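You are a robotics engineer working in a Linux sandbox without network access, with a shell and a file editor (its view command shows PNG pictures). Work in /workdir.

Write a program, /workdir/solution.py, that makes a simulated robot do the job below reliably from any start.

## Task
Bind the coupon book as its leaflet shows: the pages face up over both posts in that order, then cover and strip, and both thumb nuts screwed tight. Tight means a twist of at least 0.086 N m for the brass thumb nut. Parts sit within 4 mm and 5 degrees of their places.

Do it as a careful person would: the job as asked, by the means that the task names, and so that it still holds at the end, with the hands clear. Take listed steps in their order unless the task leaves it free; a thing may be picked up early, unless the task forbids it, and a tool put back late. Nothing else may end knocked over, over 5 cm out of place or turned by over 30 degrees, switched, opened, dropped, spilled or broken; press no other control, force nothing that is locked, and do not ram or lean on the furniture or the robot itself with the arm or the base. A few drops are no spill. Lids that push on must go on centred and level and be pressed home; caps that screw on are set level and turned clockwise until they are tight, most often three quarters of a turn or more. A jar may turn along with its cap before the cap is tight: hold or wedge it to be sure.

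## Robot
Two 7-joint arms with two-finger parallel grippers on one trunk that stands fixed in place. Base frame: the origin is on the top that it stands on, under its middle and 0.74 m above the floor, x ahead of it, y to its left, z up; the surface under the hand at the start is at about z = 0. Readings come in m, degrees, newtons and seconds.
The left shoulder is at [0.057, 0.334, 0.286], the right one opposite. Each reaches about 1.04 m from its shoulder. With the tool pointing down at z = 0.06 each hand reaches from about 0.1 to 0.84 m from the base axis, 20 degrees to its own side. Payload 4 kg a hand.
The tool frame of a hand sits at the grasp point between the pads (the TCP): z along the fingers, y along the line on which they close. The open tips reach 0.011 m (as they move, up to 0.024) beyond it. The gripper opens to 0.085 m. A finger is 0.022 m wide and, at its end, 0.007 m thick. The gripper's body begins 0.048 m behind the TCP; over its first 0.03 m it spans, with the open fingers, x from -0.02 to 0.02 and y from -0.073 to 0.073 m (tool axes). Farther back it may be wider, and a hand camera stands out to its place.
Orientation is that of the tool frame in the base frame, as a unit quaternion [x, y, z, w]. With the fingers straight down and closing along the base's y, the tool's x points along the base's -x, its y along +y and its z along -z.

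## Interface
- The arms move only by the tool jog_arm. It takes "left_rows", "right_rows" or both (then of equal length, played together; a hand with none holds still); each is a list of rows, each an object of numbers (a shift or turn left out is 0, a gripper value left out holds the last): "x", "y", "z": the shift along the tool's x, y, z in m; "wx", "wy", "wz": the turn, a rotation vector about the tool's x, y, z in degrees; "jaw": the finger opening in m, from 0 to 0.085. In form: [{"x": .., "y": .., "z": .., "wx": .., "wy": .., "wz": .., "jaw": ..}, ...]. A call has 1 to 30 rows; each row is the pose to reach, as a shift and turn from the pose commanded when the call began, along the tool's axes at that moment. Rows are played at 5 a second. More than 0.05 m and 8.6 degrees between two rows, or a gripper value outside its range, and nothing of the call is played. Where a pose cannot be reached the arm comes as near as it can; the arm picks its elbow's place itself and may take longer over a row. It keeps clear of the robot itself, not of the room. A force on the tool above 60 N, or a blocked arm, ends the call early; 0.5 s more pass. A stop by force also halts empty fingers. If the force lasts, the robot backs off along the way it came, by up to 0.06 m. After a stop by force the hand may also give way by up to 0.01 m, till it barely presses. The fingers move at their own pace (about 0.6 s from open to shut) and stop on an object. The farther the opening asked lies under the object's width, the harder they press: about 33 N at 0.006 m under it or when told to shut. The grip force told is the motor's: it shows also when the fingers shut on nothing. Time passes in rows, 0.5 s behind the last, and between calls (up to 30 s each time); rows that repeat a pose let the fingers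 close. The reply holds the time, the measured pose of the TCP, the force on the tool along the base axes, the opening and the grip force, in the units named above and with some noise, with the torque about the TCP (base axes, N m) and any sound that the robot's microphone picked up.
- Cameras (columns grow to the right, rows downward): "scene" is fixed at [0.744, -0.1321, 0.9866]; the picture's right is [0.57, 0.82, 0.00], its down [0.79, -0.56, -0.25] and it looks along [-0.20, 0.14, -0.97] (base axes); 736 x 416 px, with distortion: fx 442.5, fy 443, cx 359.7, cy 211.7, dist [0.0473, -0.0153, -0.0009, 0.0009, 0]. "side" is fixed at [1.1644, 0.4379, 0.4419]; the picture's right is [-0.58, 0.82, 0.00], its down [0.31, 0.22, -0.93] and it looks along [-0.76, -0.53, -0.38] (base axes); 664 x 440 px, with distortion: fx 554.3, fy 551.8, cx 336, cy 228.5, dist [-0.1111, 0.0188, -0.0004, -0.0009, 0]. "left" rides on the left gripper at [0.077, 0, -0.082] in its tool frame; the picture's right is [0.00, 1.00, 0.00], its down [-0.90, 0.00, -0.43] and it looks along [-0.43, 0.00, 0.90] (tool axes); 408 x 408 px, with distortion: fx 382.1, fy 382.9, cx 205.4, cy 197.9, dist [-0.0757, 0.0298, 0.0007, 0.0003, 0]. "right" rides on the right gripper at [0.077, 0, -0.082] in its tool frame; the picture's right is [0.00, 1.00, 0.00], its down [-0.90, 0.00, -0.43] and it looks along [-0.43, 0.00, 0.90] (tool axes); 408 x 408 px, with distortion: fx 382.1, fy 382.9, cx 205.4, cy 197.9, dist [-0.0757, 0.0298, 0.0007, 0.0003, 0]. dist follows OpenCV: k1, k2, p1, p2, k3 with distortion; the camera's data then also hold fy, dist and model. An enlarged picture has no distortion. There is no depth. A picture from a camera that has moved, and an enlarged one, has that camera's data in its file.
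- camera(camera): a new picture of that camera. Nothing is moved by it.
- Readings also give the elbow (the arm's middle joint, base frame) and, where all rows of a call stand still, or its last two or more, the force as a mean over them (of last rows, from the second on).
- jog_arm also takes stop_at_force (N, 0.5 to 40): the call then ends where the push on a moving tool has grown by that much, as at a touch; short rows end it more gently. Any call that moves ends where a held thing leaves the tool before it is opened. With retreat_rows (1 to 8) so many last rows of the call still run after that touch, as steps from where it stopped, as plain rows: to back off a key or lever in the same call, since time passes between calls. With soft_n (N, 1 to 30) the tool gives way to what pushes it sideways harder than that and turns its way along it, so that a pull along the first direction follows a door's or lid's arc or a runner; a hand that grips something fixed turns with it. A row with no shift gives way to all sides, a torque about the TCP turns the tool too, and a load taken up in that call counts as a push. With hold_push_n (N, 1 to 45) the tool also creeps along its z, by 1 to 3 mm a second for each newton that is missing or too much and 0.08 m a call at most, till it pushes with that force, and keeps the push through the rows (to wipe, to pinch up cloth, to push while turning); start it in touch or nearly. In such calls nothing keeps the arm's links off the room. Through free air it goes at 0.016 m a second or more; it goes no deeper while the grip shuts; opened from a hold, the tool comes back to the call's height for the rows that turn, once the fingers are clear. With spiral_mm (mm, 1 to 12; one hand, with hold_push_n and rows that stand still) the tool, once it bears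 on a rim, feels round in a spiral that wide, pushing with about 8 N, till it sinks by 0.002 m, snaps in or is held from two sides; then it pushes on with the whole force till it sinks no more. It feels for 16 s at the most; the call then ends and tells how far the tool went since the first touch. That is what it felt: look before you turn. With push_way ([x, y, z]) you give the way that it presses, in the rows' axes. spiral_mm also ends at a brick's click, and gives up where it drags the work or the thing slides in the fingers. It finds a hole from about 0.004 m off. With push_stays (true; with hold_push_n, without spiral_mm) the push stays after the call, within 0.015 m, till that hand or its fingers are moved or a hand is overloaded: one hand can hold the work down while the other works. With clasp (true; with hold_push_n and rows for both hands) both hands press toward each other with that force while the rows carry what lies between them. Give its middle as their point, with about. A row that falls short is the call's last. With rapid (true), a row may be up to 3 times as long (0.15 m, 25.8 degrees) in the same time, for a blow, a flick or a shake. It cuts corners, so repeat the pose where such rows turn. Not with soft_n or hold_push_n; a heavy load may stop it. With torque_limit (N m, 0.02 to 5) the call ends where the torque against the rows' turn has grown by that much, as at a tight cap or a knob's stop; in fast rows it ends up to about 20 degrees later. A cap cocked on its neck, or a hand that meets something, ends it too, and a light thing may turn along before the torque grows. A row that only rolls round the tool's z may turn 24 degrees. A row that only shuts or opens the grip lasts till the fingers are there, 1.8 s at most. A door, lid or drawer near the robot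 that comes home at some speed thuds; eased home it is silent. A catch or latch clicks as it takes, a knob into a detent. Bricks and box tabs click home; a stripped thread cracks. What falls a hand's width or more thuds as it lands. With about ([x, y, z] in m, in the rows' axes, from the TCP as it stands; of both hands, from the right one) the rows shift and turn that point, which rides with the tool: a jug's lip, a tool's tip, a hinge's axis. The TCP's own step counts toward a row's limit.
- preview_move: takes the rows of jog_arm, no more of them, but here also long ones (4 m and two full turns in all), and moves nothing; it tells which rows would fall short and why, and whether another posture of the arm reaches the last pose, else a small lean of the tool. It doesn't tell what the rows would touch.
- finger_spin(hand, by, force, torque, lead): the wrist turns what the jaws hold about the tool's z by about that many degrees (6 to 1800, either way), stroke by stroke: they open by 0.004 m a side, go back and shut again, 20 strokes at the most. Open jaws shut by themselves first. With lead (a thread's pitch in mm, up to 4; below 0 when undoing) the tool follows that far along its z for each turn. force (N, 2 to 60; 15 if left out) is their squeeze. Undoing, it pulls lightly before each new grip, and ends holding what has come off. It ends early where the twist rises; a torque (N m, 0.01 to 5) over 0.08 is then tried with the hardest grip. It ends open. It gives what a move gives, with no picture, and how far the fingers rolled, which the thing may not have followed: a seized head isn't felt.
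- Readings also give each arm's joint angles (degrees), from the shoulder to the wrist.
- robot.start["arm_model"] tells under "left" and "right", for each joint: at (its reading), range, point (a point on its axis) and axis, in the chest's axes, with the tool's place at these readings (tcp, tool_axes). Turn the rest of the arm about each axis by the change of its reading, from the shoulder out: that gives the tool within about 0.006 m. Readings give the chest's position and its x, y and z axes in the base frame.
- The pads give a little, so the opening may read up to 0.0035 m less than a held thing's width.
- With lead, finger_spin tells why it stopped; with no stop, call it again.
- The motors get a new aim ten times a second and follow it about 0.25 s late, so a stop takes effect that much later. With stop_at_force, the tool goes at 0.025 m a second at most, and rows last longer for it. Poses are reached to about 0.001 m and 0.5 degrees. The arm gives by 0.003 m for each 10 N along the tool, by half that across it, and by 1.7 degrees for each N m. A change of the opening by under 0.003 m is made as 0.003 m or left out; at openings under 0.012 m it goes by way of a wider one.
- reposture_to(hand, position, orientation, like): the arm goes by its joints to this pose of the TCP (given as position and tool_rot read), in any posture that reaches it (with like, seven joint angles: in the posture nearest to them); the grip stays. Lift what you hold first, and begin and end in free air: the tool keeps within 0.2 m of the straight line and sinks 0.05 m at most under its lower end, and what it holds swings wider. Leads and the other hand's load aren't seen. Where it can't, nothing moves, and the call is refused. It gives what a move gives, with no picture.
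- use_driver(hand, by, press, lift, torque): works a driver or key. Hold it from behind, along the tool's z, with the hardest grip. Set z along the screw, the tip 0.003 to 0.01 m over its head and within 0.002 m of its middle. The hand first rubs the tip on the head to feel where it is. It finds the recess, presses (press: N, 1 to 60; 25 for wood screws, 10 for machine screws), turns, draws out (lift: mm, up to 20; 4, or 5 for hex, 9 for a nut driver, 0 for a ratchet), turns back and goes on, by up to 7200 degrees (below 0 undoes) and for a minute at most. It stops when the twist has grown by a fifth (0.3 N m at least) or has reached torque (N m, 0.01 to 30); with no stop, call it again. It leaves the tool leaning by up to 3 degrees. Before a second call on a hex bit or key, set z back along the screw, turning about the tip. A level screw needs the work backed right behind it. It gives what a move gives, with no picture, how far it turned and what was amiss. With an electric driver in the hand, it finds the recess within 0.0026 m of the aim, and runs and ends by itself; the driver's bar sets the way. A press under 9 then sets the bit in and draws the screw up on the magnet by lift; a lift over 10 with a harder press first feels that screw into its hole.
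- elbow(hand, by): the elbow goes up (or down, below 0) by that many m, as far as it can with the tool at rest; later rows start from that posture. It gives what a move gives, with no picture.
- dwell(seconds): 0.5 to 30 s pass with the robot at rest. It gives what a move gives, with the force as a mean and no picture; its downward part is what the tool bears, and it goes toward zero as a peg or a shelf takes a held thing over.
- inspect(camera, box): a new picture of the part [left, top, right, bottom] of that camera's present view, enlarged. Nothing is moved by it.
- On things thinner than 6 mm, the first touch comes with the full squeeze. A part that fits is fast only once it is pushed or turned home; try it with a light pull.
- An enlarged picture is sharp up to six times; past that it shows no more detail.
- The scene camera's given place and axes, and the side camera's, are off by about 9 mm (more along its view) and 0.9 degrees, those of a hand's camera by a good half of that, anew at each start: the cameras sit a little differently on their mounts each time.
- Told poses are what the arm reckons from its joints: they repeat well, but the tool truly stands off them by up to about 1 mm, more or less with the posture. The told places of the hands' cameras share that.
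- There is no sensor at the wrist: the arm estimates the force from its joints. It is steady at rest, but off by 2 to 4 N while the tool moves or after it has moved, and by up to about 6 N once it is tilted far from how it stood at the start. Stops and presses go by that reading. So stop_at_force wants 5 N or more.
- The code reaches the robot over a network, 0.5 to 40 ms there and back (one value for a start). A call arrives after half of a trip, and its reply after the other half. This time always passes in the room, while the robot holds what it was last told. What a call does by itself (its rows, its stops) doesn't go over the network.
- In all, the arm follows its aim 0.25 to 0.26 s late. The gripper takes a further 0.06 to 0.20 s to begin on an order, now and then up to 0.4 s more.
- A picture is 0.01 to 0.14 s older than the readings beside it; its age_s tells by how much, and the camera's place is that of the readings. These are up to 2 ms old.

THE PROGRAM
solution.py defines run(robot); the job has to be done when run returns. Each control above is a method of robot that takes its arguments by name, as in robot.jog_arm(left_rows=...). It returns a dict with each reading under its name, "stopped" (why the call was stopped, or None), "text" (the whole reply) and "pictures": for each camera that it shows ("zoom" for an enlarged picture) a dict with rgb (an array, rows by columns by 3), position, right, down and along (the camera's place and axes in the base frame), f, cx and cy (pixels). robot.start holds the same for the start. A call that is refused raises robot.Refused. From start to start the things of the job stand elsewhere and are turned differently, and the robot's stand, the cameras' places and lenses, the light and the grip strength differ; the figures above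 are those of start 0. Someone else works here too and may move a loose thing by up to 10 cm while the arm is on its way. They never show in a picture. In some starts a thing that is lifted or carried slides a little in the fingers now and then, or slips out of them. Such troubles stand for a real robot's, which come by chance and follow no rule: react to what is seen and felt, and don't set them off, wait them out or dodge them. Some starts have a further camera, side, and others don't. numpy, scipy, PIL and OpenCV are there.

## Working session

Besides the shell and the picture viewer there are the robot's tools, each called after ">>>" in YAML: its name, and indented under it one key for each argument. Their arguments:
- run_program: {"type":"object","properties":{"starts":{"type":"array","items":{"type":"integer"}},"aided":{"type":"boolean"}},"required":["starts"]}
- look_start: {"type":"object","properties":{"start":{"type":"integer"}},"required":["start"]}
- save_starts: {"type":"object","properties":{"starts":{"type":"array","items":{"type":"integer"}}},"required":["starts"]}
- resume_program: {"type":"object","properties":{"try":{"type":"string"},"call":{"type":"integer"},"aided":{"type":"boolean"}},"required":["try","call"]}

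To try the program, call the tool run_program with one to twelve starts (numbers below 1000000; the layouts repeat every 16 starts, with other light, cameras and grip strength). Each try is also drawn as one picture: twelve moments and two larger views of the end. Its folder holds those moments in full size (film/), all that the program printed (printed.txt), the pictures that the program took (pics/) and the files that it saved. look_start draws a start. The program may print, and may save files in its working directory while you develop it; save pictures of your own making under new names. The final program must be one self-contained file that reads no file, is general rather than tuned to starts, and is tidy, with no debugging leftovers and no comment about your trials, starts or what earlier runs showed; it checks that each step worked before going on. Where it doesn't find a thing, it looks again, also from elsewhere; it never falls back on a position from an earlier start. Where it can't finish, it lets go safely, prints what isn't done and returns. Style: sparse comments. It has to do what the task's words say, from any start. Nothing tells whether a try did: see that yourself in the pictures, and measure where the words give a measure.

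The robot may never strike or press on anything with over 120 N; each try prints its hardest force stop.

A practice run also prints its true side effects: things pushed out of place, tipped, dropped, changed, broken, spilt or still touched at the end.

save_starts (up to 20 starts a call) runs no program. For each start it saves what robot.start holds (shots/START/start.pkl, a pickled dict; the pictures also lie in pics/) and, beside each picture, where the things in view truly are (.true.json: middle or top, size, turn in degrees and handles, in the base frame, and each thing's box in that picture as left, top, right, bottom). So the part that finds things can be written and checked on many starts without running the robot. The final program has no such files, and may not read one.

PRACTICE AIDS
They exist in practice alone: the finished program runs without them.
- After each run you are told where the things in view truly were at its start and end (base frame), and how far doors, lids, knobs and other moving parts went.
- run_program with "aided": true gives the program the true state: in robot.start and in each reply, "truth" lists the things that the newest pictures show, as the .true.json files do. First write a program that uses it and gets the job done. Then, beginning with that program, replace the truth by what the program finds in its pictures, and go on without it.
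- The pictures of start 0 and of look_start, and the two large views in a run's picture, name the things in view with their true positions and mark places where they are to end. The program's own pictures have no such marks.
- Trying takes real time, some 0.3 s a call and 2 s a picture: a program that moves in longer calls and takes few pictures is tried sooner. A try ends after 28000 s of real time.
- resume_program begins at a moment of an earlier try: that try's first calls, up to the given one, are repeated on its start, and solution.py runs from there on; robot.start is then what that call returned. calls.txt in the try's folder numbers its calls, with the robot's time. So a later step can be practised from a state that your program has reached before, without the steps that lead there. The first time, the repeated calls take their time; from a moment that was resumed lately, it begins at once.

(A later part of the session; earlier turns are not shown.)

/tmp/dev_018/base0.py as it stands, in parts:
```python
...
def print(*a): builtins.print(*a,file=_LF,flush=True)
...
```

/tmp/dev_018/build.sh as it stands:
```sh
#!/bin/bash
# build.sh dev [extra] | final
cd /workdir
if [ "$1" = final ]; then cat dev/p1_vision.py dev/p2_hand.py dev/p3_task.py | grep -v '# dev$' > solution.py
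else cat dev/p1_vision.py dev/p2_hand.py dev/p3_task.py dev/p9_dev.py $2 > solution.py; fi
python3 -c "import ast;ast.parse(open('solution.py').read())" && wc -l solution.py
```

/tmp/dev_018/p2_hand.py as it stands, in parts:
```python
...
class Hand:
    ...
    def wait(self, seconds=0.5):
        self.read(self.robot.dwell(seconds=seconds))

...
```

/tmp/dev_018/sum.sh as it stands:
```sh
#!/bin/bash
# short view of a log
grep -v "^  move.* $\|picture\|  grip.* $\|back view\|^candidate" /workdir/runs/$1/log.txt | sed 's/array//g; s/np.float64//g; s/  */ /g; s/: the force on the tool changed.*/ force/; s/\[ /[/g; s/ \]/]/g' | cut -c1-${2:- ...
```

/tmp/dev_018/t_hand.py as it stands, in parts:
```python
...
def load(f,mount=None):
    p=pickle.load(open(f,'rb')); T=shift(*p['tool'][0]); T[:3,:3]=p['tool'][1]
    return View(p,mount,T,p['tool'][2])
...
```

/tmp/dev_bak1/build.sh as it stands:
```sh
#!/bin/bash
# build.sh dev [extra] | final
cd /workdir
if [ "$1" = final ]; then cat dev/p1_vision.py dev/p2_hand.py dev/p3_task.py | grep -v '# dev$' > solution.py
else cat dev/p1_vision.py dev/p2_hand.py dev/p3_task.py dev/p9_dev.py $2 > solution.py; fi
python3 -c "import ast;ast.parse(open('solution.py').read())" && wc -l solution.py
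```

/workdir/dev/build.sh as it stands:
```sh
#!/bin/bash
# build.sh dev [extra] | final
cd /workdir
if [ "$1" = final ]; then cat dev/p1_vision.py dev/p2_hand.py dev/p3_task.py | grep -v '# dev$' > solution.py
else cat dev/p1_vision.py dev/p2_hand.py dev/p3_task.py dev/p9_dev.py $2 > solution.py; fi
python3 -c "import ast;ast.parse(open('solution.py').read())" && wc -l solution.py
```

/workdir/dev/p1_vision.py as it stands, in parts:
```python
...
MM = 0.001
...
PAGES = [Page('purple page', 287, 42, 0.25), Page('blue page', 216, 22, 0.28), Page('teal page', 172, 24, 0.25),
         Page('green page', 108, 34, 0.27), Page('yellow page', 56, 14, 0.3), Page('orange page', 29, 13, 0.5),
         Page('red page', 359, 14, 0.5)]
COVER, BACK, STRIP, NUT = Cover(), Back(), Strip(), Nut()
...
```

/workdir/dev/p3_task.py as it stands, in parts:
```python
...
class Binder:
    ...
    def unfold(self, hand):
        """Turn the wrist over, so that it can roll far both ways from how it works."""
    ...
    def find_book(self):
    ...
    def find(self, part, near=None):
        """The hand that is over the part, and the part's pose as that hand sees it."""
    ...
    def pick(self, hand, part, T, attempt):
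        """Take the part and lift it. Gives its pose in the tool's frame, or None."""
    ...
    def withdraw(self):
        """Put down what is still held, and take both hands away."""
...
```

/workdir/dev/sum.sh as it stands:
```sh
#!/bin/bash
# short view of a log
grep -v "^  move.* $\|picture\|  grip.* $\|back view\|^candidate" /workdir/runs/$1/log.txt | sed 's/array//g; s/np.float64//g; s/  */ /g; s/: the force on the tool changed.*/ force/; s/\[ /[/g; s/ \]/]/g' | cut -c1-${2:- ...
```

```bash
cd /workdir; for r in 23 29 42; do echo "=== $r"; cat runs/019_start$r/printed.txt | tail -3; dev/sum.sh 019_start$r 150 | grep -v "^sheet\|preview\|^still\|^small\|^fit\|^shade\|^ move" | awk '/INJECT/{f=1} f' | head -48; done
```

```text
=== 23
Not done: the yellow page would not go over the posts
INJECT drop green page [4.87 -12.12]
seated green page [0.03 0.64 -0.13 -0.31 0.63 -0.5] 0.49 2.323 [0.41 0.44 0.32] True
grasp yellow page [408.92 93.82 33.26] -137.957 0.319 room 6.996 roll -76.356 of 11
held yellow page [-46.34 0.38 13.34] [0.36 -0.38 -0.37] 0.856 (0, 0, 0) was [-46.11 0. 12.89]
posts None 0.55 (3, 3)
lay 0 [408.85 93.53 33.24] -138.331 -76.02
book (([-3.45, 11.8]), (0.7665133309547438))
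grasp yellow page [409.85 93.12 33.36] -138.118 0.342 room 6.997 roll -76.202 of 11
held yellow page [-46.93 0.22 13.72] [-0.48 -0.19 0.16] 0.868 (0, 0, 0) was [-46.75 0. 13.2]
posts None 0.55 (3, 3)
held yellow page [-47.03 -0.2 13.58] [-0.34 -0.3 0.12] 0.857 (0, 0, 0) was [-46.93 0.22 13.72]
sunk -3.389 holes [0.36 -0.2]
held yellow page [-47.2 -0.2 13.63] [-0.49 -0.34 0.14] 0.827 (0, 0, 0) was [-46.93 0.22 13.72]
posts None 0.55 (3, 3)
held yellow page [-46.98 -0.11 13.18] [-0.4 -0.37 0.14] 0.866 (0, 0, 0) was [-47.2 -0.2 13.63]
sunk -3.825 holes [-0.73 -0.18]
held yellow page [-46.94 -0.24 13.55] [-0.41 -0.34 0.15] 0.839 (0, 0, 0) was [-47.2 -0.2 13.63]
posts None 0.55 (3, 3)
held yellow page [-47.04 -0.25 13.62] [-0.55 -0.34 0.13] 0.851 (0, 0, 0) was [-46.94 -0.24 13.55]
sunk -3.391 holes [-0.54 -0.06]
lay 0 [409.07 92.7 33.52] -137.965 -76.461
book None
grasp yellow page [410.19 92.86 37.18] -137.996 0.179 room 6.577 roll -76.327 of 11
held yellow page [-46.13 -0.16 16.57] [1.57 0.27 0.08] 0.858 (0, 0, 0) was [-45.69 0. 17.71]
posts None 0.55 (3, 3)
lay 0 [409.95 92.73 36.04] -138.044 -76.313
book None
grasp yellow page [409.28 91.88 37.34] -138.617 0.323 room 6.286 roll -75.885 of 11
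held yellow page [-46.07 -0.15 15.] [5.37 -0.08 0.04] 0.81 (0, 0, 0) was [-45.49 0. 17.46]
held yellow page [-45.73 0.03 14.68] [6.44 -0.05 0.08] 0.848 (0, 0, 0) was [-46.07 -0.15 15.]
posts None 0.55 (3, 3)
lay 0 [411.23 92.01 34.3] -138.08 -76.258
book None
grasp yellow page [414.82 96.73 37.1] -138.028 0.299 room 6.309 roll -75.521 of 11
held yellow page [-40.69 0.21 15.73] [0.36 0.15 -0.13] 0.844 (0, 0, 0) was [-40.4 0. 16.23]
posts None 0.55 (3, 3)
lay 0 [413.93 96.49 35.29] -138.254 -75.387
book None
grasp yellow page [414.53 95.91 37.54] -138.078 0.24 room 6.016 roll -75.582 of 11
held yellow page [-39.7 0.3 16.17] [0.14 0.06 0.09] 0.835 (0, 0, 0) was [-39.63 0. 15.55]
posts None 0.55 (3, 3)
lay 0 [414.81 97.02 35.78] -138.027 -75.489
book None
grasp yellow page [421.12 101.83 37.51] -138.16 0.269 room 5.934 roll -74.363 of 11
held yellow page [-32. 0.2 16.41] [0.64 0.17 0.24] 0.852 (0, 0, 0) was [-32.16 0. 15.9]
posts None 0.55 (3, 3)
lay 0 [420.59 102.06 35.92] -137.884 -74.65
book None
=== 29
Not done: the cover would not go over the posts
INJECT drop red page [6.75 -3.19]
seated red page [-0.3 -0.33 -2.28 -0.61 -0.35 -1.4] 0.535 2.78 [0.38 0.42 0.21] True
grasp cover [410.31 -92.12 33.83] 136.927 0.215 room 6.98 roll -77.469 of 11
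INJECT drop cover [3.86 1.3]
seated cover [1.18 1.72 4.27 0.59 1.71 4.1] 0.873 0.637 [0.23 0.23 0.17] True
book None
grasp cover [428.83 68.47 60.45] 135.027 9.437 room 3.519 roll 9.395 of 9
grasp cover [428.75 66.57 62.6] 136.395 9.456 room 4.144 roll 7.85 of 9
held cover [-46.61 0.3 17.48] [0.22 0.45 0.64] 0.933 (0, 0, 0) was [-46.08 0. 16.7]
posts None 0.55 (3, 3)
lay 0 [409.15 -92.27 36.78] 137.571 -8.01
book (([7.95, -1.49]), (0.3313559017334031))
grasp cover [410.31 -92.22 36.25] 136.935 0.138 room 6.992 roll -77.45 of 11
held cover [-45.79 0.04 16.37] [-1.44 0.23 1.28] 0.94 (0, 0, 0) was [-45.6 0. 16.57]
posts None 0.55 (3, 3)
held cover [-45.49 -0.03 17.95] [-0.63 2.31 0.92] 0.952 (0, 0, 0) was [-45.79 0.04 16.37]
sunk -2.653 holes [0.16 -0.12]
held cover [-45.68 0.15 17.82] [-0.85 2.47 1.09] 0.901 (0, 0, 0) was [-45.79 0.04 16.37]
posts None 0.55 (3, 3)
held cover [-45.96 0.25 18.31] [-0.54 2.96 0.92] 0.959 (0, 0, 0) was [-45.68 0.15 17.82]
sunk -2.716 holes [0.47 0.64]
held cover [-45.43 0.38 18.15] [-0.6 3.15 0.96] 0.892 (0, 0, 0) was [-45.68 0.15 17.82]
posts None 0.55 (3, 3)
held cover [-45.75 0.08 18.99] [-0.18 3.91 0.86] 0.949 (0, 0, 0) was [-45.43 0.38 18.15]
sunk -2.495 holes [-0. -0.19]
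lay 0 [409.4 -92.69 35.22] 137.876 -76.527
book None
grasp cover [414.92 -96.65 38.24] 137.137 0.145 room 6.781 roll -76.413 of 11
held cover [-40.54 0.97 13.87] [-6.68 -0.14 0.39] 0.827 (0, -3, 0) was [-40.2 0. 16.74]
held cover [-40.5 0.75 14.07] [-7.26 -0.23 0.31] 0.905 (0, 0, 0) was [-40.54 0.97 13.87]
posts None 0.55 (3, 3)
lay 0 [414.94 -95.41 33.81] 137.254 -76.431
book None
grasp cover [413.81 -96.48 38.06] 137.112 0.095 room 6.212 roll -76.54 of 11
held cover [-39.71 1.23 16.19] [-0.58 -0.12 0.05] 0.883 (0, 0, 0) was [-39.64 0. 17.16]
posts None 0.55 (3, 3)
lay 0 [414.19 -97.33 35.87] 136.98 -76.548
book None
grasp cover [420.2 -102.23 38.13] 136.924 0.162 room 6.343 roll -75.619 of 11
held cover [-32.55 -0.07 13.55] [-7.41 0.11 1.61] 0.837 (0, -3, 0) was [-32.31 0. 16.86]
held cover [-32.8 0.34 13.37] [-7.44 -0.02 1.6] 0.894 (0, 0, 0) was [-32.55 -0.07 13.55]
posts None 0.55 (3, 3)
lay 0 [420.29 -100.88 32.97] 138.542 -74.146
book None
grasp cover [420.48 -101.13 38.12] 137.392 0.123 room 6.481 roll -75.255 of 11
held cover [-32.68 0.55 15.09] [-3.96 -0.37 0.62] 0.903 (0, 0, 0) was [-32.25 0. 17.5]
held cover [-32.55 0.99 15.31] [-4.09 -0.27 0.5] 0.921 (0, 0, 0) was [-32.68 0.55 15.09]
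posts None 0.55 (3, 3)
=== 42
Not done: the strip was not found
INJECT drop green page [3.97 -5.35]
seated green page [0.44 0.12 -0.98 -0.15 0.12 -1.5] 0.847 3.182 [0.39 0.4 0.22] True
book None
grasp green page [435.35 65.95 54.22] 135.371 11.331 room 8.716 roll 9.24 of 10
held green page [-39.99 0.15 14.85] [0.63 0.29 -0.51] 0.865 (0, 0, 0) was [-40.1 0. 14.42]
posts [-0.39 -0.1 0.39 -0.51 -0.1 0.4] 0.888 (0, 0)
held green page [-40.6 0.02 15.07] [0.34 0.58 -0.48] 0.794 (0, 0, 0) was [-39.99 0.15 14.85]
sunk 7.384 holes [0.29 -0.93]
seated green page [0.67 0.36 0.54 0.6 0.36 0.59] 0.099 0.128 [0.78 0.78 0.71] True
grasp yellow page [589.24 85.44 32.7] 132.392 0.11 room 6.988 roll 22.575 of 11
held yellow page [-46.37 -0.09 14.2] [-0.39 0.07 0.25] 0.945 (0, 0, 0) was [-46.01 0. 14.55]
posts [-0.17 -0.22 0.56 -0.23 -0.22 0.56] 0.863 (0, 0)
held yellow page [-46.13 -0.43 14.15] [-0.91 0.09 0.21] 0.885 (0, 0, 0) was [-46.37 -0.09 14.2]
sunk 19.053 holes [-0.38 -0.4]
seated yellow page [0.57 -0.14 0.18 0.21 -0.14 0.24] 0.547 0.089 [0.93 0.93 0.93] True
grasp orange page [228.01 -47.02 32.93] 137.01 0.435 room 4.5 roll -102.199 of 8
held orange page [-40.24 0.2 14.15] [1.07 -0.32 -0.18] 0.877 (0, 0, 0) was [-39.75 0. 14.12]
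posts [-0.61 0.24 0.11 -0.71 0.24 0.13] 0.804 (0, 0)
held orange page [-39.9 0.02 13.77] [0.89 -0.34 -0.27] 0.827 (0, 0, 0) was [-40.24 0.2 14.15]
sunk 15.758 holes [-0.25 0.18]
seated orange page [0.49 -0.11 -0.16 0.3 -0.11 -0.01] 0.297 0.281 [0.85 0.85 0.83] True
grasp red page [539.64 263.72 32.8] 138.38 0.116 room 6.587 roll 33.334 of 10
held red page [-40.07 -0.39 13.76] [-1.37 -0.21 0.64] 0.932 (0, 0, 0) was [-40.19 0. 14.34]
posts [0.31 0.3 0.44 0.23 0.3 0.46] 0.812 (0, 0)
held red page [-40.04 -0.23 14.25] [-1.41 0.82 0.43] 0.837 (0, 0, 0) was [-40.07 -0.39 13.76]
sunk 7.263 holes [0.32 -0.84]
seated red page [0.08 0.5 -0.11 -0.1 0.5 -0.01] 0.271 0.158 [0.9 0.9 0.9] True
grasp cover [408.76 -93.62 33.34] 137.038 0.26 room 6.975 roll -77.309 of 11
seated cover [0.35 0.76 -3.15 0.19 0.76 -3.23] 0.236 0.143 [0.66 0.57 0.3] False
book (([-0.26, -0.16]), (0.2147505099008492))
grasp cover [405.96 -86.58 33.82] 136.562 0.202 room 6.984 roll -78.777 of 11
INJECT drop cover [5.52 -10.55]
seated cover [0.34 0.68 -2.99 -0.25 0.67 -3.48] 0.843 2.98 [0.43 0.41 0.32] True
grasp strip [403.91 87.69 52.01] 136.692 5.705 room 0.209 roll 7.666 of 8
```

```bash
cd /workdir; grep -h "jaw 0.0 " runs/01[3-9]*/log.txt | sed 's/.*jaw 0.0 //' | awk '{print $1}' | tr '\n' ' '; echo; python3 -c "
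import pickle
s=pickle.load(open('shots/8/start.pkl','rb'))
print(s.keys()); print(s.get('text','')[:1500])
"; grep -h "^seated" runs/01[3-8]*/log.txt | sed 's/  */ /g' | cut -c1-120 | awk '{print $2, $(NF-3), $(NF-2), $(NF-1), $NF}' | sort | awk '{printf "%s; ", $0}' | cut -c1-4000
```

```text
23.1 20.0 23.1 24.7 24.5 24.6 17.5 11.8 17.6 17.2 12.0 17.6 17.0 12.0 17.2 17.8 12.0 17.6 17.9 11.6 18.1 16.8 12.2 17.3 17.6 11.7 17.6 
dict_keys(['stopped', 'text', 'time_s', 'left_position', 'left_tool_rot', 'left_force', 'left_moment', 'left_grip_width', 'left_gripper_force', 'left_joint angles', 'left_elbow', 'right_position', 'right_tool_rot', 'right_force', 'right_moment', 'right_grip_width', 'right_gripper_force', 'right_joint angles', 'right_elbow', 'chest position', 'chest axes', 'pictures', 'arm_model'])
time_s: 0.0
left_position: [0.4398, 0.447, 0.2572]
left_tool_rot: [0.001, 1.0, 0.0, 0.0]
left_force: [0.0, 0.0, 0.0]
left_moment: [0.0, 0.0, 0.0]
left_grip_width: 0.085
left_gripper_force: 0.0
left_joint angles: [19.8, 18.6, 49.5, 99.8, -15.1, 68.6, -146.2]
left_elbow: [0.1928, 0.2899, 0.6829]
right_position: [0.3757, 0.0155, 0.3405]
right_tool_rot: [0.0, 1.0, 0.0, 0.0]
right_force: [0.0, 0.0, 0.0]
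right_moment: [0.0, 0.0, 0.0]
right_grip_width: 0.085
right_gripper_force: 0.0
right_joint angles: [48.2, 21.6, 1.3, 73.4, -0.5, 85.1, 133.0]
right_elbow: [0.1671, -0.2179, 0.6771]
chest position: [0.0001, -0.0001, 0.2857]
chest axes: [[1.0, -0.0004, 0.0], [0.0004, 1.0, 0.0], [0.0, 0.0, 1.0]]
blue [0.79 0.79 0.78] True; blue [0.81 0.8 0.81] True; blue [0.83 0.83 0.48] True; blue [0.83 0.83 0.83] True; blue [0.84 0.84 0.83] True; blue [0.86 0.86 0.86] True; blue [0.88 0.88 0.88] True; blue [0.88 0.88 0.88] True; cover [0.45 0.92 0.92] True; cover [0.9 0.9 0.89] True; cover [0.9 0.9 0.9] True; cover [0.9 0.9 0.9] True; cover [0.92 0.92 0.47] True; cover [0.92 0.92 0.92] True; cover [0.94 0.94 0.94] True; cover [0.95 0.94 0.43] True; cover [0.96 0.95 0.39] True; green [0.77 0.76 0.76] True; green [0.77 0.77 0.68] True; green [0.8 0.78 0.43] True; green [0.81 0.81 0.78] True; green [0.83 0.83 0.82] True; green [0.83 0.83 0.83] True; green [0.86 0.86 0.86] True; green [0.88 0.88 0.45] True; orange [0.79 0.8 0.79] True; orange [0.82 0.82 0.47] True; orange [0.83 0.82 0.82] True; orange [0.86 0.86 0.86] True; orange [0.86 0.86 0.86] True; orange [0.88 0.88 0.88] True; orange [0.89 0.89 0.44] True; orange [0.9 0.9 0.9] True; purple [0.75 0.65 0.65] True; purple [0.77 0.59 0.59] True; purple [0.79 0.79 0.62] True; purple [0.8 0.63 0.64] True; purple [0.8 0.8 0.47] True; purple [0.83 0.83 0.83] True; purple [0.84 0.84 0.84] True; purple [0.84 0.84 0.84] True; red 0.49 0.5 ] True; red 0.74 0.7 ] True; red [0.77 0.76 0.65] True; red [0.83 0.83 0.34] True; red [0.87 0.87 0.44] True; red [0.87 0.87 0.87] True; red [0.88 0.88 0.88] True; red [0.9 0.9 0.9] True; strip [0.57 0.57 0.57] True; strip [0.69 0.68 0.21] True; strip [0.7 0.37 0.36] True; strip [0.84 0.84 0.79] True; strip [0.86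 0.86 0.35] True; strip [0.89 0.89 0.34] True; strip [0.91 0.91 0.39] True; strip [0.93 0.93 0.34] True; teal 0.77 0.7 ] True; teal [0.82 0.81 0.61] True; teal [0.82 0.82 0.81] True; teal [0.83 0.82 0.82] True; teal [0.85 0.85 0.62] True; teal [0.86 0.85 0.85] True; teal [0.87 0.87 0.87] True; teal [0.88 0.9 0.89] True; yellow [0.23 0.59 0.45] True; yellow [0.85 0.85 0.43] True; yellow [0.86 0.86 0.52] True; yellow [0.87 0.87 0.55] True; yellow [0.88 0.88 0.88] True; yellow [0.89 0.89 0.89] True; yellow [0.89 0.89 0.89] True; yellow [0.9 0.9 0.9] True; yellow [0.93 0.93 0.92] True; 
```

```bash
cd /workdir; grep  "jaw 0.0 " runs/01[3-9]*/log.txt | sed 's/:.*move \([a-z]*\).*jaw 0.0 / \1 /' | cut -c1-70; grep  "^seated" runs/01[3-8]*/log.txt | sed 's/  */ /g' | grep "0.49 0.5 \|0.23 0.59\|0.57 0.57\|0.74 0.7 \|0.69 0.68\|0.7 0.37"; grep "  grip" runs/019_start24/log.txt | awk '{printf "%s->%s:%s ", $2,$4,$5}'; head -30 runs/019_start24/calls.txt | cut -c1-200
```

```text
runs/018_start18/log.txt left 23.1 q [   4.   42.  -45.  111. -137.  -
runs/018_start18/log.txt left 20.0 q [   6.   45.  -42.  112. -134.  -
runs/018_start18/log.txt left 23.1 q [   4.   42.  -45.  112. -137.  -
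runs/018_start21/log.txt right 24.7 q [  26.   51.  -41.   85. -143.  
runs/018_start21/log.txt right 24.5 q [  26.   54.  -39.   86. -141.  
runs/018_start21/log.txt right 24.6 q [  26.   51.  -41.   85. -143.  
runs/019_start24/log.txt right 17.5 q [  27.   57.  -49.   83. -134.  
runs/019_start24/log.txt right 11.8 q [  27.   59.  -48.   83. -132.  
runs/019_start24/log.txt right 17.6 q [  27.   57.  -49.   83. -134.  
runs/019_start24/log.txt right 17.2 q [  27.   57.  -49.   83. -134.  
runs/019_start24/log.txt right 12.0 q [  27.   59.  -48.   83. -132.  
runs/019_start24/log.txt right 17.6 q [  27.   57.  -49.   83. -134.  
runs/019_start24/log.txt right 17.0 q [  27.   57.  -49.   83. -134.  
runs/019_start24/log.txt right 12.0 q [  28.   59.  -47.   83. -132.  
runs/019_start24/log.txt right 17.2 q [  27.   57.  -49.   83. -134.  
runs/019_start24/log.txt right 17.8 q [  27.   57.  -48.   82. -134.  
runs/019_start24/log.txt right 12.0 q [  27.   59.  -48.   83. -132.  
runs/019_start24/log.txt right 17.6 q [  27.   57.  -49.   83. -134.  
runs/019_start24/log.txt right 17.9 q [  26.   57.  -52.   82. -133.  
runs/019_start24/log.txt right 11.6 q [  26.   58.  -51.   82. -132.  
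runs/019_start24/log.txt right 18.1 q [  26.   57.  -51.   82. -133.  
runs/019_start24/log.txt right 16.8 q [  26.   57.  -51.   82. -133.  
runs/019_start24/log.txt right 12.2 q [  27.   58.  -50.   82. -132.  
runs/019_start24/log.txt right 17.3 q [  26.   57.  -51.   82. -133.  
runs/019_start24/log.txt right 17.6 q [  26.   57.  -51.   82. -133.  
runs/019_start24/log.txt right 11.7 q [  26.   58.  -50.   82. -133.  
runs/019_start24/log.txt right 17.6 q [  26.   57.  -50.   82. -133.  
runs/013_start0/log.txt:seated red page [ 0.81 -0.49 -0.41 0.63 -0.49 -0.44] 0.262 0.05 [0.89 0.49 0.5 ] True
runs/013_start0/log.txt:seated strip [ 0.6 -1.02 -0.65 0.44 -1.02 -0.22] 0.217 1.789 [0.69 0.68 0.21] True
runs/013_start3/log.txt:seated strip [ 0.5 -0.61 -0.85 0.23 -0.61 -1.14] 0.399 2.109 [0.7 0.37 0.36] True
runs/017_start15/log.txt:seated strip [-1.05 -0.35 0.38 -1.11 -0.36 -0.48] 0.071 1.723 [0.57 0.57 0.57] True
runs/018_start18/log.txt:seated yellow page [-0.35 -0.09 15.82 0.01 -0.09 15.89] -0.55 6.632 [0.23 0.59 0.45] True
runs/018_start18/log.txt:seated red page [-0.44 -0.36 -0.27 -0.37 -0.36 -0.11] -0.099 0.254 [0.81 0.74 0.7 ] True
0.053->0.056:4.5 0.067->0.068:0.0 0.053->0.056:4.5 0.067->0.068:0.0 0.053->0.056:4.8 0.067->0.068:0.0 0.053->0.056:4.7 0.067->0.068:0.0 0.053->0.056:4.7 0.067->0.068:0.0 0.053->0.056:4.5 0.067->0.068:0.0 0.053->0.056:5.5 0.053->0.056:4.9 0.067->0.068:0.1 0.053->0.056:4.8 0.067->0.068:0.1 0.053->0.056:5.3 0.053->0.056:4.6 0.067->0.068:0.1 0.053->0.056:5.2 0.053->0.056:4.8 0.067->0.068:0.0 0.053->0.056:4.7 0.067->0.068:0.0 0.053->0.056:5.1 0.066->0.066:0.1 0.053->0.056:4.2 0.067->0.068:0.0 0.053->0.056:4.7 0.067->0.068:0.1 0.053->0.056:4.3 0.067->0.068:0.1 0.053->0.056:4.3 0.067->0.068:0.0 0.053->0.056:5.0 0.067->0.068:0.1 0.053->0.056:4.7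 0.067->0.068:0.1 0.053->0.056:4.4 0.067->0.068:0.2 0.053->0.056:4.7 0.067->0.068:0.1 0.053->0.056:4.7 0.067->0.068:0.1 0.053->0.056:5.1 0.066->0.067:0.1 0.053->0.056:5.1 0.053->0.056:5.0 0.067->0.068:0.0 0.053->0.056:5.2 0.053->0.056:4.6 0.067->0.068:0.1 0.053->0.056:5.0 0.067->0.068:0.0 0.053->0.056:4.9 0.067->0.068:0.1 0.053->0.056:5.2 0.064->0.065:0.0 0.053->0.054:0.0 0.053->0.056:5.2 0.053->0.056:4.9 0.067->0.068:0.0 0.053->0.056:4.4 0.067->0.068:0.0 0.053->0.056:4.4 0.067->0.067:0.1 0.053->0.056:3.8 0.067->0.067:0.0 1 1.6 s jog_arm
2 15.2 s reposture_to
3 15.9 s jog_arm
4 18.0 s jog_arm
5 31.3 s reposture_to
6 32.0 s jog_arm
7 32.0 s inspect
8 41.0 s jog_arm
9 42.6 s jog_arm
10 43.6 s dwell
11 43.6 s inspect
12 47.3 s jog_arm
13 48.3 s dwell
14 48.3 s inspect
15 53.9 s jog_arm
16 54.9 s dwell
17 54.9 s inspect
18 58.4 s jog_arm
19 59.4 s dwell
20 59.5 s inspect
21 61.4 s jog_arm
22 62.4 s dwell
23 62.4 s inspect
24 63.9 s jog_arm
25 70.0 s jog_arm
26 74.3 s jog_arm
27 75.8 s jog_arm
28 76.8 s dwell
29 76.8 s inspect
30 80.2 s jog_arm
```

View /workdir/runs/019_start23/film.png

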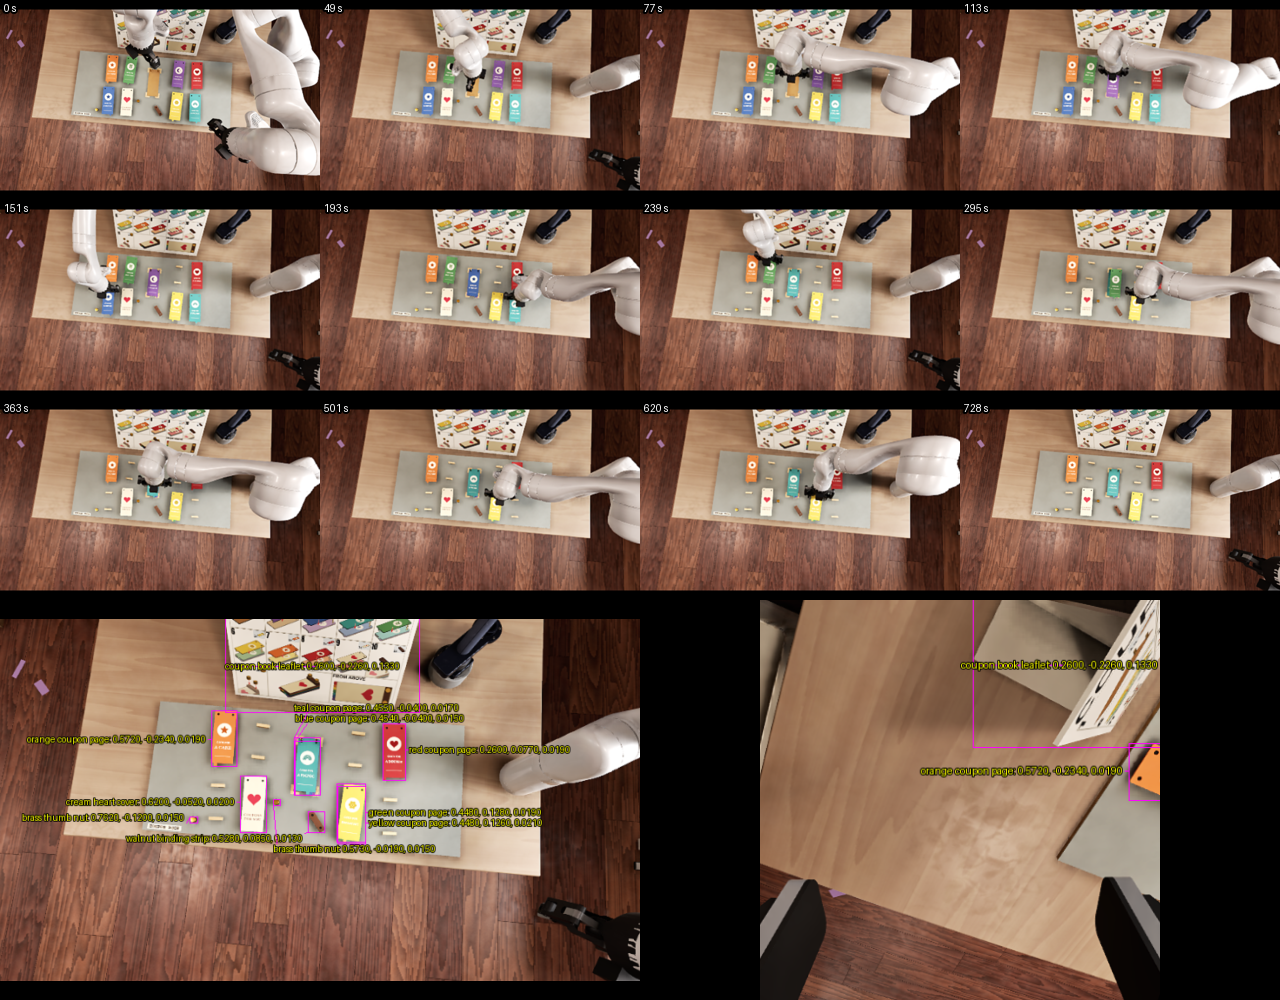

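```bash
cd /workdir; dev/sum.sh 019_start28 200 | grep -v "^sheet\|preview" | awk '/seated strip/{c++} c>=2' | head -90
```

```text
seated strip [0.49 0.42 -0.61 0.65 0.41 -0.18] -0.232 1.573 [0.73 0.48 0.37] True
small nut [((0.89), ([544.91, -157.59, 14.])), ((0.22), ([514.91, -108.84, 14.]))]
fit nut [543.51 -158.15 16.14] 90.908 1.823 [0.83 0.55 0.53 0.62 0.42 0.36 0.61 0.84 0.55 0.53 0.62 0.42 0.36 0.61]
shade top [0.9257313013076782, 1.0050641298294067]
grasp nut [543.51 -158.15 38.] -149.766 0.0 room 9.496 roll 10.361 of 146
still there [-0.36 -0.46 0.43] 0.865
INJECT drop nut [-3.25 -10.56]
strip on posts [-1. -0.29 -0.01] 0.489 [0.89 0.9 0.4]
nut on post 0 [0.24 -0. 8.67] 0.049 [0.03 0.03 0.04 0.1]
book (([-0.96, 0.45]), (1.5133488921726967))
small nut [((0.76), ([402.74, -63.2 , 14.])), ((0.25), ([367.74, -120.7 , 14.])), ((0.25), ([385.92, -83.72, 34.])), ((0.24), ([385.92, -120.54, 34.]))]
fit nut [401.76 -63.44 18.31] -170.814 85.8 [0.51 0.63 0.65 0.31 0.8 0.81 0.39 0.52 0.63 0.65 0.42 0.79 0.78 0.55]
shade end [1.0124562978744507]
shade end [1.0124562978744507, 0.9979138374328613]
grasp nut [402.49 -68.39 38.17] -81.562 0.0 room -14.724 roll 60.886 of 4
still there [0.39 -0.46 -0.71] 0.519
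 move right [402.49 -68.39 37.69] miss [0.72 -0.26 21.91] [0.39 0.27 -0.25] F [-0.8, 0.8, -0.6] jaw 0.026 0.1 q [-2. 59. -68. 107. -117. -62. 6.] 913.0 stopped in row 7 (right hand) force
touched early 21.912
small nut [((0.77), ([403.01, -63.44, 14.])), ((0.26), ([385.48, -81. , 34.])), ((0.23), ([385.48, -121.14, 34.])), ((0.2), ([368.01, -73.44, 14.]))]
fit nut [401.98 -63.41 18.02] -171.551 86.298 [0.5 0.63 0.62 0.33 0.79 0.79 0.34 0.5 0.64 0.62 0.31 0.81 0.79 0.54]
shade end [1.0069775581359863]
shade end [1.0069775581359863, 0.9925640821456909]
grasp nut [402.13 -64.4 37.88] -81.646 0.0 room -10.705 roll 60.359 of 4
still there [-0.06 -0.44 -0.6] 0.53
 move right [402.13 -64.4 37.4] miss [0.66 0.4 22.] [-0.32 -0.02 0.24] F [-2.1, 0.7, 0.1] jaw 0.026 0.4 q [-1. 59. -68. 107. -117. -62. 6.] 948.7 stopped in row 7 (right hand) force
touched early 22.0
small nut [((0.75), ([403.23, -63.41, 14.])), ((0.23), ([385.74, -120.96, 34.])), ((0.21), ([385.74, -83.05, 34.])), ((0.21), ([368.23, -75.91, 14.]))]
fit nut [401.89 -63.42 17.99] -172.158 85.542 [0.52 0.65 0.62 0.31 0.8 0.78 0.36 0.51 0.64 0.61 0.42 0.79 0.78 0.61]
shade end [1.0140304565429688]
shade end [1.0140304565429688, 0.99732506275177]
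grasp nut [402.03 -64.41 37.85] -82.124 0.0 room -10.563 roll 59.873 of 4
still there [0.36 -0.23 -0.49] 0.536
 move right [402.03 -64.41 37.37] miss [0.43 0.3 22.03] [0.31 0.18 -0.01] F [-3.0, 1.8, -0.6] jaw 0.026 0.2 q [-1. 59. -67. 106. -118. -62. 6.] 984.4 stopped in row 7 (right hand) force
touched early 22.03
small nut [((0.75), ([401.89, -64.67, 14.])), ((0.24), ([366.89, -123.42, 14.])), ((0.22), ([385.01, -84.05, 34.])), ((0.22), ([428.14, 12.83, 14.]))]
fit nut [401.46 -63.76 16.85] -172.57 87.637 [0.51 0.65 0.64 0.36 0.77 0.77 0.38 0.52 0.65 0.64 0.42 0.78 0.77 0.6]
shade end [0.9923491477966309]
shade end [0.9923491477966309, 1.0029449462890625]
grasp nut [402.11 -68.72 36.7] -82.551 0.0 room -14.735 roll -146.855 of 4
still there [0.29 -0.11 0.03] 0.541
 move left [402.11 -68.72 36.22] miss [0.41 0.11 23.38] [-0.16 -0.01 -0.23] F [-1.4, 0.2, -0.9] jaw 0.026 0.5 q [34. 48. -26. 88. -154. -50. -166.] 1028.3 stopped in row 5 (left hand) force
touched early 23.377
small nut [((0.74), ([401.46, -62.51, 14.])), ((0.24), ([385.72, -83.38, 34.])), ((0.23), ([367.71, -75.01, 14.])), ((0.23), ([367.71, -121.26, 14.]))]
fit nut [401.49 -63.62 17.15] -172.48 87.661 [0.51 0.66 0.64 0.32 0.78 0.79 0.34 0.49 0.66 0.64 0.53 0.79 0.79 0.58]
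shade end [0.9927529692649841]
shade end [0.9927529692649841, 1.0071895122528076]
grasp nut [402.17 -68.58 37.01] -82.229 0.0 room -14.695 roll -147.162 of 4
still there [0.37 -0.42 -0.22] 0.539
 move left [402.17 -68.58 36.53] miss [0.18 0.8 23.17] [-0.32 -0.02 0.09] F [-0.8, -0.1, -1.2] jaw 0.026 0.3 q [35. 48. -25. 88. -155. -50. -167.] 1060.7 stopped in row 7 (left hand) force
touched early 23.172
small nut [((0.75), ([402.74, -64.87, 14.])), ((0.24), ([368.99, -118.62, 14.])), ((0.23), ([367.74, -76.12, 14.])), ((0.21), ([385.72, -83.29, 34.]))]
fit nut [401.49 -63.58 16.96] -171.153 88.202 [0.49 0.63 0.62 0.35 0.73 0.74 0.36 0.51 0.63 0.62 0.38 0.72 0.73 0.58]
shade end [0.998030424118042]
shade end [0.998030424118042, 1.0113747119903564]
grasp nut [401.65 -64.56 36.81] -81.29 0.0 room -10.982 roll -147.859 of 4
still there [0.35 -0.19 -0.14] 0.524
 move left [401.65 -64.56 36.33] miss [0.21 -0.58 22.66] [0.41 -0.05 -0.27] F [1.1, 0.7, 0.1] jaw 0.026 0.5 q [34. 48. -26. 88. -156. -50. -167.] 1092.7 stopped in row 6 (left hand) force
touched early 22.667
small nut [((0.75), ([402.74, -63.58, 14.])), ((0.25), ([368.99, -118.58, 14.])), ((0.25), ([367.74, -74.83, 14.])), ((0.2), ([384.93, -83.27, 34.]))]
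fit nut [402.47 -63.34 16.82] -172.421 87.667 [0.49 0.65 0.63 0.34 0.81 0.74 0.3 0.5 0.64 0.63 0.39 0.82 0.82 0.59]
shade end [1.0101807117462158]
shade end [1.0101807117462158, 1.005386233329773]
grasp nut [402.6 -64.33 36.68] -82.547 0.0 room -10.354 roll 59.489 of 4
still there [-0.46 -0.04 0.04] 0.559
 move right [402.6 -64.33 36.2] miss [-0.51 -0.93 23.1] [-0.05 -0.41 -0.07] F [-2.0, 1.2, 0.9] jaw 0.026 0.4 q [-1. 59. -67. 106. -117. -63. 5.] 1139.4 stopped in row 5 (right hand) force
touched early 23.103
small nut [((0.76), ([402.47, -63.34, 14.])), ((0.23), ([367.47, -120.84, 14.])), ((0.22), ([368.72, -74.59, 14.])), ((0.21), ([386.23, -82.98, 34.]))]
fit nut [402.06 -63.4 17.55] -172.856 87.965 [0.51 0.66 0.63 0.32 0.78 0.78 0.41 0.52 0.66 0.66 0.39 0.78 0.77 0.53]
shade end [1.0027365684509277]
shade end [1.0027365684509277, 0.9950913190841675]
grasp nut [402.69 -68.36 37.41] -82.827 0.0 room -14.285 roll 59.633 of 4
still there [-0.01 -0.32 -0.33] 0.54
 move right [402.69 -68.36 36.92] miss [-0.03 0.64 22.88] [-0.1 0.24 0.12] F [-1.2, 2.1, 0.1] jaw 0.026 0.1 q [-2. 58. -67. 107. -117. -62. 5.] 1175.2 stopped in row 6 (right hand) force
touched early 22.876
small nut [((0.76), ([403.31, -63.4 , 14.])), ((0.24), ([368.31, -119.65, 14.])), ((0.23), ([385.76, -83.02, 34.])), ((0.22), ([369.56, -73.4 , 14.]))]
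fit nut [402.09 -63.32 17.89] -172.985 85.497 [0.52 0.63 0.62 0.32 0.77 0.76 0.39 0.54 0.62 0.62 0.53 0.77 0.75 0.55]
shade end [1.0056440830230713]
shade end [1.0056440830230713, 0.9957905411720276]
grasp nut [402.71 -68.28 37.75] -82.846 0.0 room -14.208 roll 59.609 of 4
still there [0.02 -0.45 -0.52] 0.539
 move right [402.71 -68.28 37.27] miss [-0.06 0.12 22.63] [-0.08 -0.09 0.06] F [-2.5, 1.1, 0.8] jaw 0.026 0.1 q [-1. 58. -67. 107. -117. -62. 5.] 1210.4 stopped in row 5 (right hand) force
touched early 22.631
small nut [((0.76), ([402.09, -64.57, 14.])), ((0.26), ([368.34, -118.32, 14.])), ((0.22), ([378.34, -67.07, 14.])), ((0.22), ([367.09, -75.82, 14.]))]
fit nut [401.51 -63.71 16.69] -172.326 87.314 [0.48 0.62 0.59 0.63 0.73 0.73 0.61 0.49 0.62 0.59 0.54 0.74 0.73 0.61]
shade end [0.9964183568954468]
shade end [0.9964183568954468, 1.0042319297790527]
grasp nut [401.65 -64.7 36.55] -82.222 0.0 room -10.823 roll -146.937 of 4
still there [0.12 -0.05 0.05] 0.554
 move left [401.65 -64.7 36.06] miss [0.52 1.19 22.83] [-0.43 0.38 0.25] F [-1.8, 0.4, -1.2] jaw 0.026 0.6 q [34. 48. -26. 88. -154. -50. -168.] 1253.8 stopped in row 7 (left hand) force
touched early 22.836
```

```bash
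cd /workdir; cat > dev/x3.py <<'EOF'


def run(robot):
    b = Binder(robot)
    for hand in b.hands:
        b.unfold(hand)
    b.find_book()
    plain = Hand.grip
    for part in (PAGES[0], NUT):
        def probing(self, jaw):
            if jaw < part.width:
                for under in (1, 2, 3, 4, 5, 6, 8):
                    plain(self, part.width - under * MM)
                    a = self.squeeze
                    self.wait()
                    print(part.name, 'under', under, self.jaw, a, self.squeeze)
                    plain(self, part.width + 8 * MM)
                plain(self, part.width - 3 * MM)
                a = self.squeeze
                plain(self, part.width - 6 * MM)
                print(part.name, '3 then 6', self.jaw, a, self.squeeze)
                plain(self, part.width + 8 * MM)
            else:
                plain(self, jaw)
        Hand.grip = probing
        hand, T = b.find(part)
        b.pick(hand, part, T, 0)
        Hand.grip = plain
    b.withdraw()
EOF
dev/build.sh dev dev/x3.py
```

```text
1428 solution.py
```

>>> run_program:
  starts: [24,19]

```text
start 24: the program ran to its end; ended at 273 s after 153 calls; force stops 0; side effects: none; picture: runs/020_start24/film.png
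truly, at the start (base frame, m): purple coupon page middle [0.388, 0.225, 0.019], turned 88.0 degrees; blue coupon page middle [0.555, -0.12, 0.019], turned 93.0 degrees; teal coupon page middle [0.555, 0.32, 0.019], turned 92.0 degrees; green coupon page middle [0.388, -0.025, 0.019], turned 87.0 degrees; yellow coupon page middle [0.555, 0.225, 0.019], turned 87.0 degrees; orange coupon page middle [0.388, -0.12, 0.019], turned 92.0 degrees; red coupon page middle [0.388, 0.32, 0.019], turned 93.0 degrees; cream heart cover middle [0.552, -0.025, 0.02], turned 92.0 degrees; walnut binding strip middle [0.59, 0.046, 0.013], turned -41.0 degrees; brass thumb nut middle [0.529, 0.052, 0.015], turned 95.0 degrees; brass thumb nut middle [0.653, 0.213, 0.006], turned 167.0 degrees; coupon book leaflet middle [0.17, 0.034, 0.133], turned 89.0 degrees; coupon book back middle [0.44, 0.1, 0.027], turned 90.0 degrees; coupon book board middle [0.47, 0.1, 0.009], turned 90.0 degrees
truly, at the end (base frame, m): purple coupon page middle [0.389, 0.224, 0.019], turned 88.0 degrees; blue coupon page middle [0.555, -0.12, 0.019], turned 93.0 degrees; teal coupon page middle [0.555, 0.32, 0.019], turned 92.0 degrees; green coupon page middle [0.388, -0.025, 0.019], turned 87.0 degrees; yellow coupon page middle [0.555, 0.225, 0.019], turned 87.0 degrees; orange coupon page middle [0.388, -0.12, 0.019], turned 92.0 degrees; red coupon page middle [0.388, 0.32, 0.019], turned 93.0 degrees; cream heart cover middle [0.552, -0.025, 0.02], turned 92.0 degrees; walnut binding strip middle [0.59, 0.046, 0.013], turned -41.0 degrees; brass thumb nut middle [0.542, 0.116, 0.015], turned 98.0 degrees; brass thumb nut middle [0.653, 0.214, 0.006], turned 166.0 degrees
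purple page under 1 0.056 0.9 1.1
purple page under 2 0.056 3.4 3.6
purple page under 3 0.056 4.2 4.4
purple page under 4 0.056 5.9 6.3
purple page under 5 0.056 20.9 21.0
purple page under 6 0.056 21.1 21.6
purple page under 8 0.056 21.1 21.3
purple page 3 then 6 0.056 5.7 20.6
nut under 1 0.0144 0.5 0.3
nut under 2 0.0144 3.5 4.3
nut under 3 0.0144 4.0 3.7
nut under 4 0.0144 6.4 6.0
nut under 5 0.0144 21.4 21.9
nut under 6 0.0144 21.6 21.6
nut under 8 0.0144 14.2 13.6
nut 3 then 6 0.0144 4.7 19.8

start 19: the program ran to its end; ended at 205 s after 123 calls; force stops 0; side effects: none; picture: runs/020_start19/film.png
truly, at the start (base frame, m): purple coupon page middle [0.389, 0.225, 0.019], turned 88.0 degrees; blue coupon page middle [0.555, -0.12, 0.019], turned 93.0 degrees; teal coupon page middle [0.556, 0.32, 0.019], turned 92.0 degrees; green coupon page middle [0.388, -0.025, 0.019], turned 87.0 degrees; yellow coupon page middle [0.556, 0.225, 0.019], turned 87.0 degrees; orange coupon page middle [0.388, -0.12, 0.019], turned 92.0 degrees; red coupon page middle [0.389, 0.32, 0.019], turned 93.0 degrees; cream heart cover middle [0.552, -0.025, 0.02], turned 92.0 degrees; walnut binding strip middle [0.583, 0.083, 0.013], turned 164.0 degrees; brass thumb nut middle [0.623, 0.035, 0.015], turned 10.0 degrees; brass thumb nut middle [0.557, 0.165, 0.015], turned 35.0 degrees; coupon book leaflet middle [0.174, 0.023, 0.133], turned 96.0 degrees; coupon book back middle [0.44, 0.1, 0.027], turned 90.0 degrees; coupon book board middle [0.47, 0.1, 0.009], turned 90.0 degrees
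truly, at the end (base frame, m): purple coupon page middle [0.389, 0.224, 0.019], turned 88.0 degrees; blue coupon page middle [0.555, -0.12, 0.019], turned 93.0 degrees; teal coupon page middle [0.556, 0.32, 0.019], turned 92.0 degrees; green coupon page middle [0.388, -0.025, 0.019], turned 87.0 degrees; yellow coupon page middle [0.556, 0.225, 0.019], turned 87.0 degrees; orange coupon page middle [0.388, -0.12, 0.019], turned 92.0 degrees; red coupon page middle [0.389, 0.32, 0.019], turned 93.0 degrees; cream heart cover middle [0.552, -0.025, 0.02], turned 92.0 degrees; walnut binding strip middle [0.583, 0.083, 0.013], turned 164.0 degrees; brass thumb nut middle [0.623, 0.034, 0.015], turned 10.0 degrees; brass thumb nut middle [0.557, 0.165, 0.015], turned 35.0 degrees
purple page under 1 0.0559 1.2 1.4
purple page under 2 0.0559 18.6 18.9
purple page under 3 0.0559 19.0 18.6
purple page under 4 0.0559 19.3 19.2
purple page under 5 0.0559 19.2 18.8
purple page under 6 0.0559 19.8 19.3
purple page under 8 0.0559 19.3 19.5
purple page 3 then 6 0.0559 18.3 17.8
nut under 1 0.0148 0.4 0.7
nut under 2 0.0148 17.9 17.0
nut under 3 0.0148 18.5 18.6
nut under 4 0.0148 18.3 18.8
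nut under 5 0.0148 18.7 18.6
nut under 6 0.0148 19.1 18.9
nut under 8 0.0148 20.2 19.8
nut 3 then 6 0.0148 18.7 18.3
```

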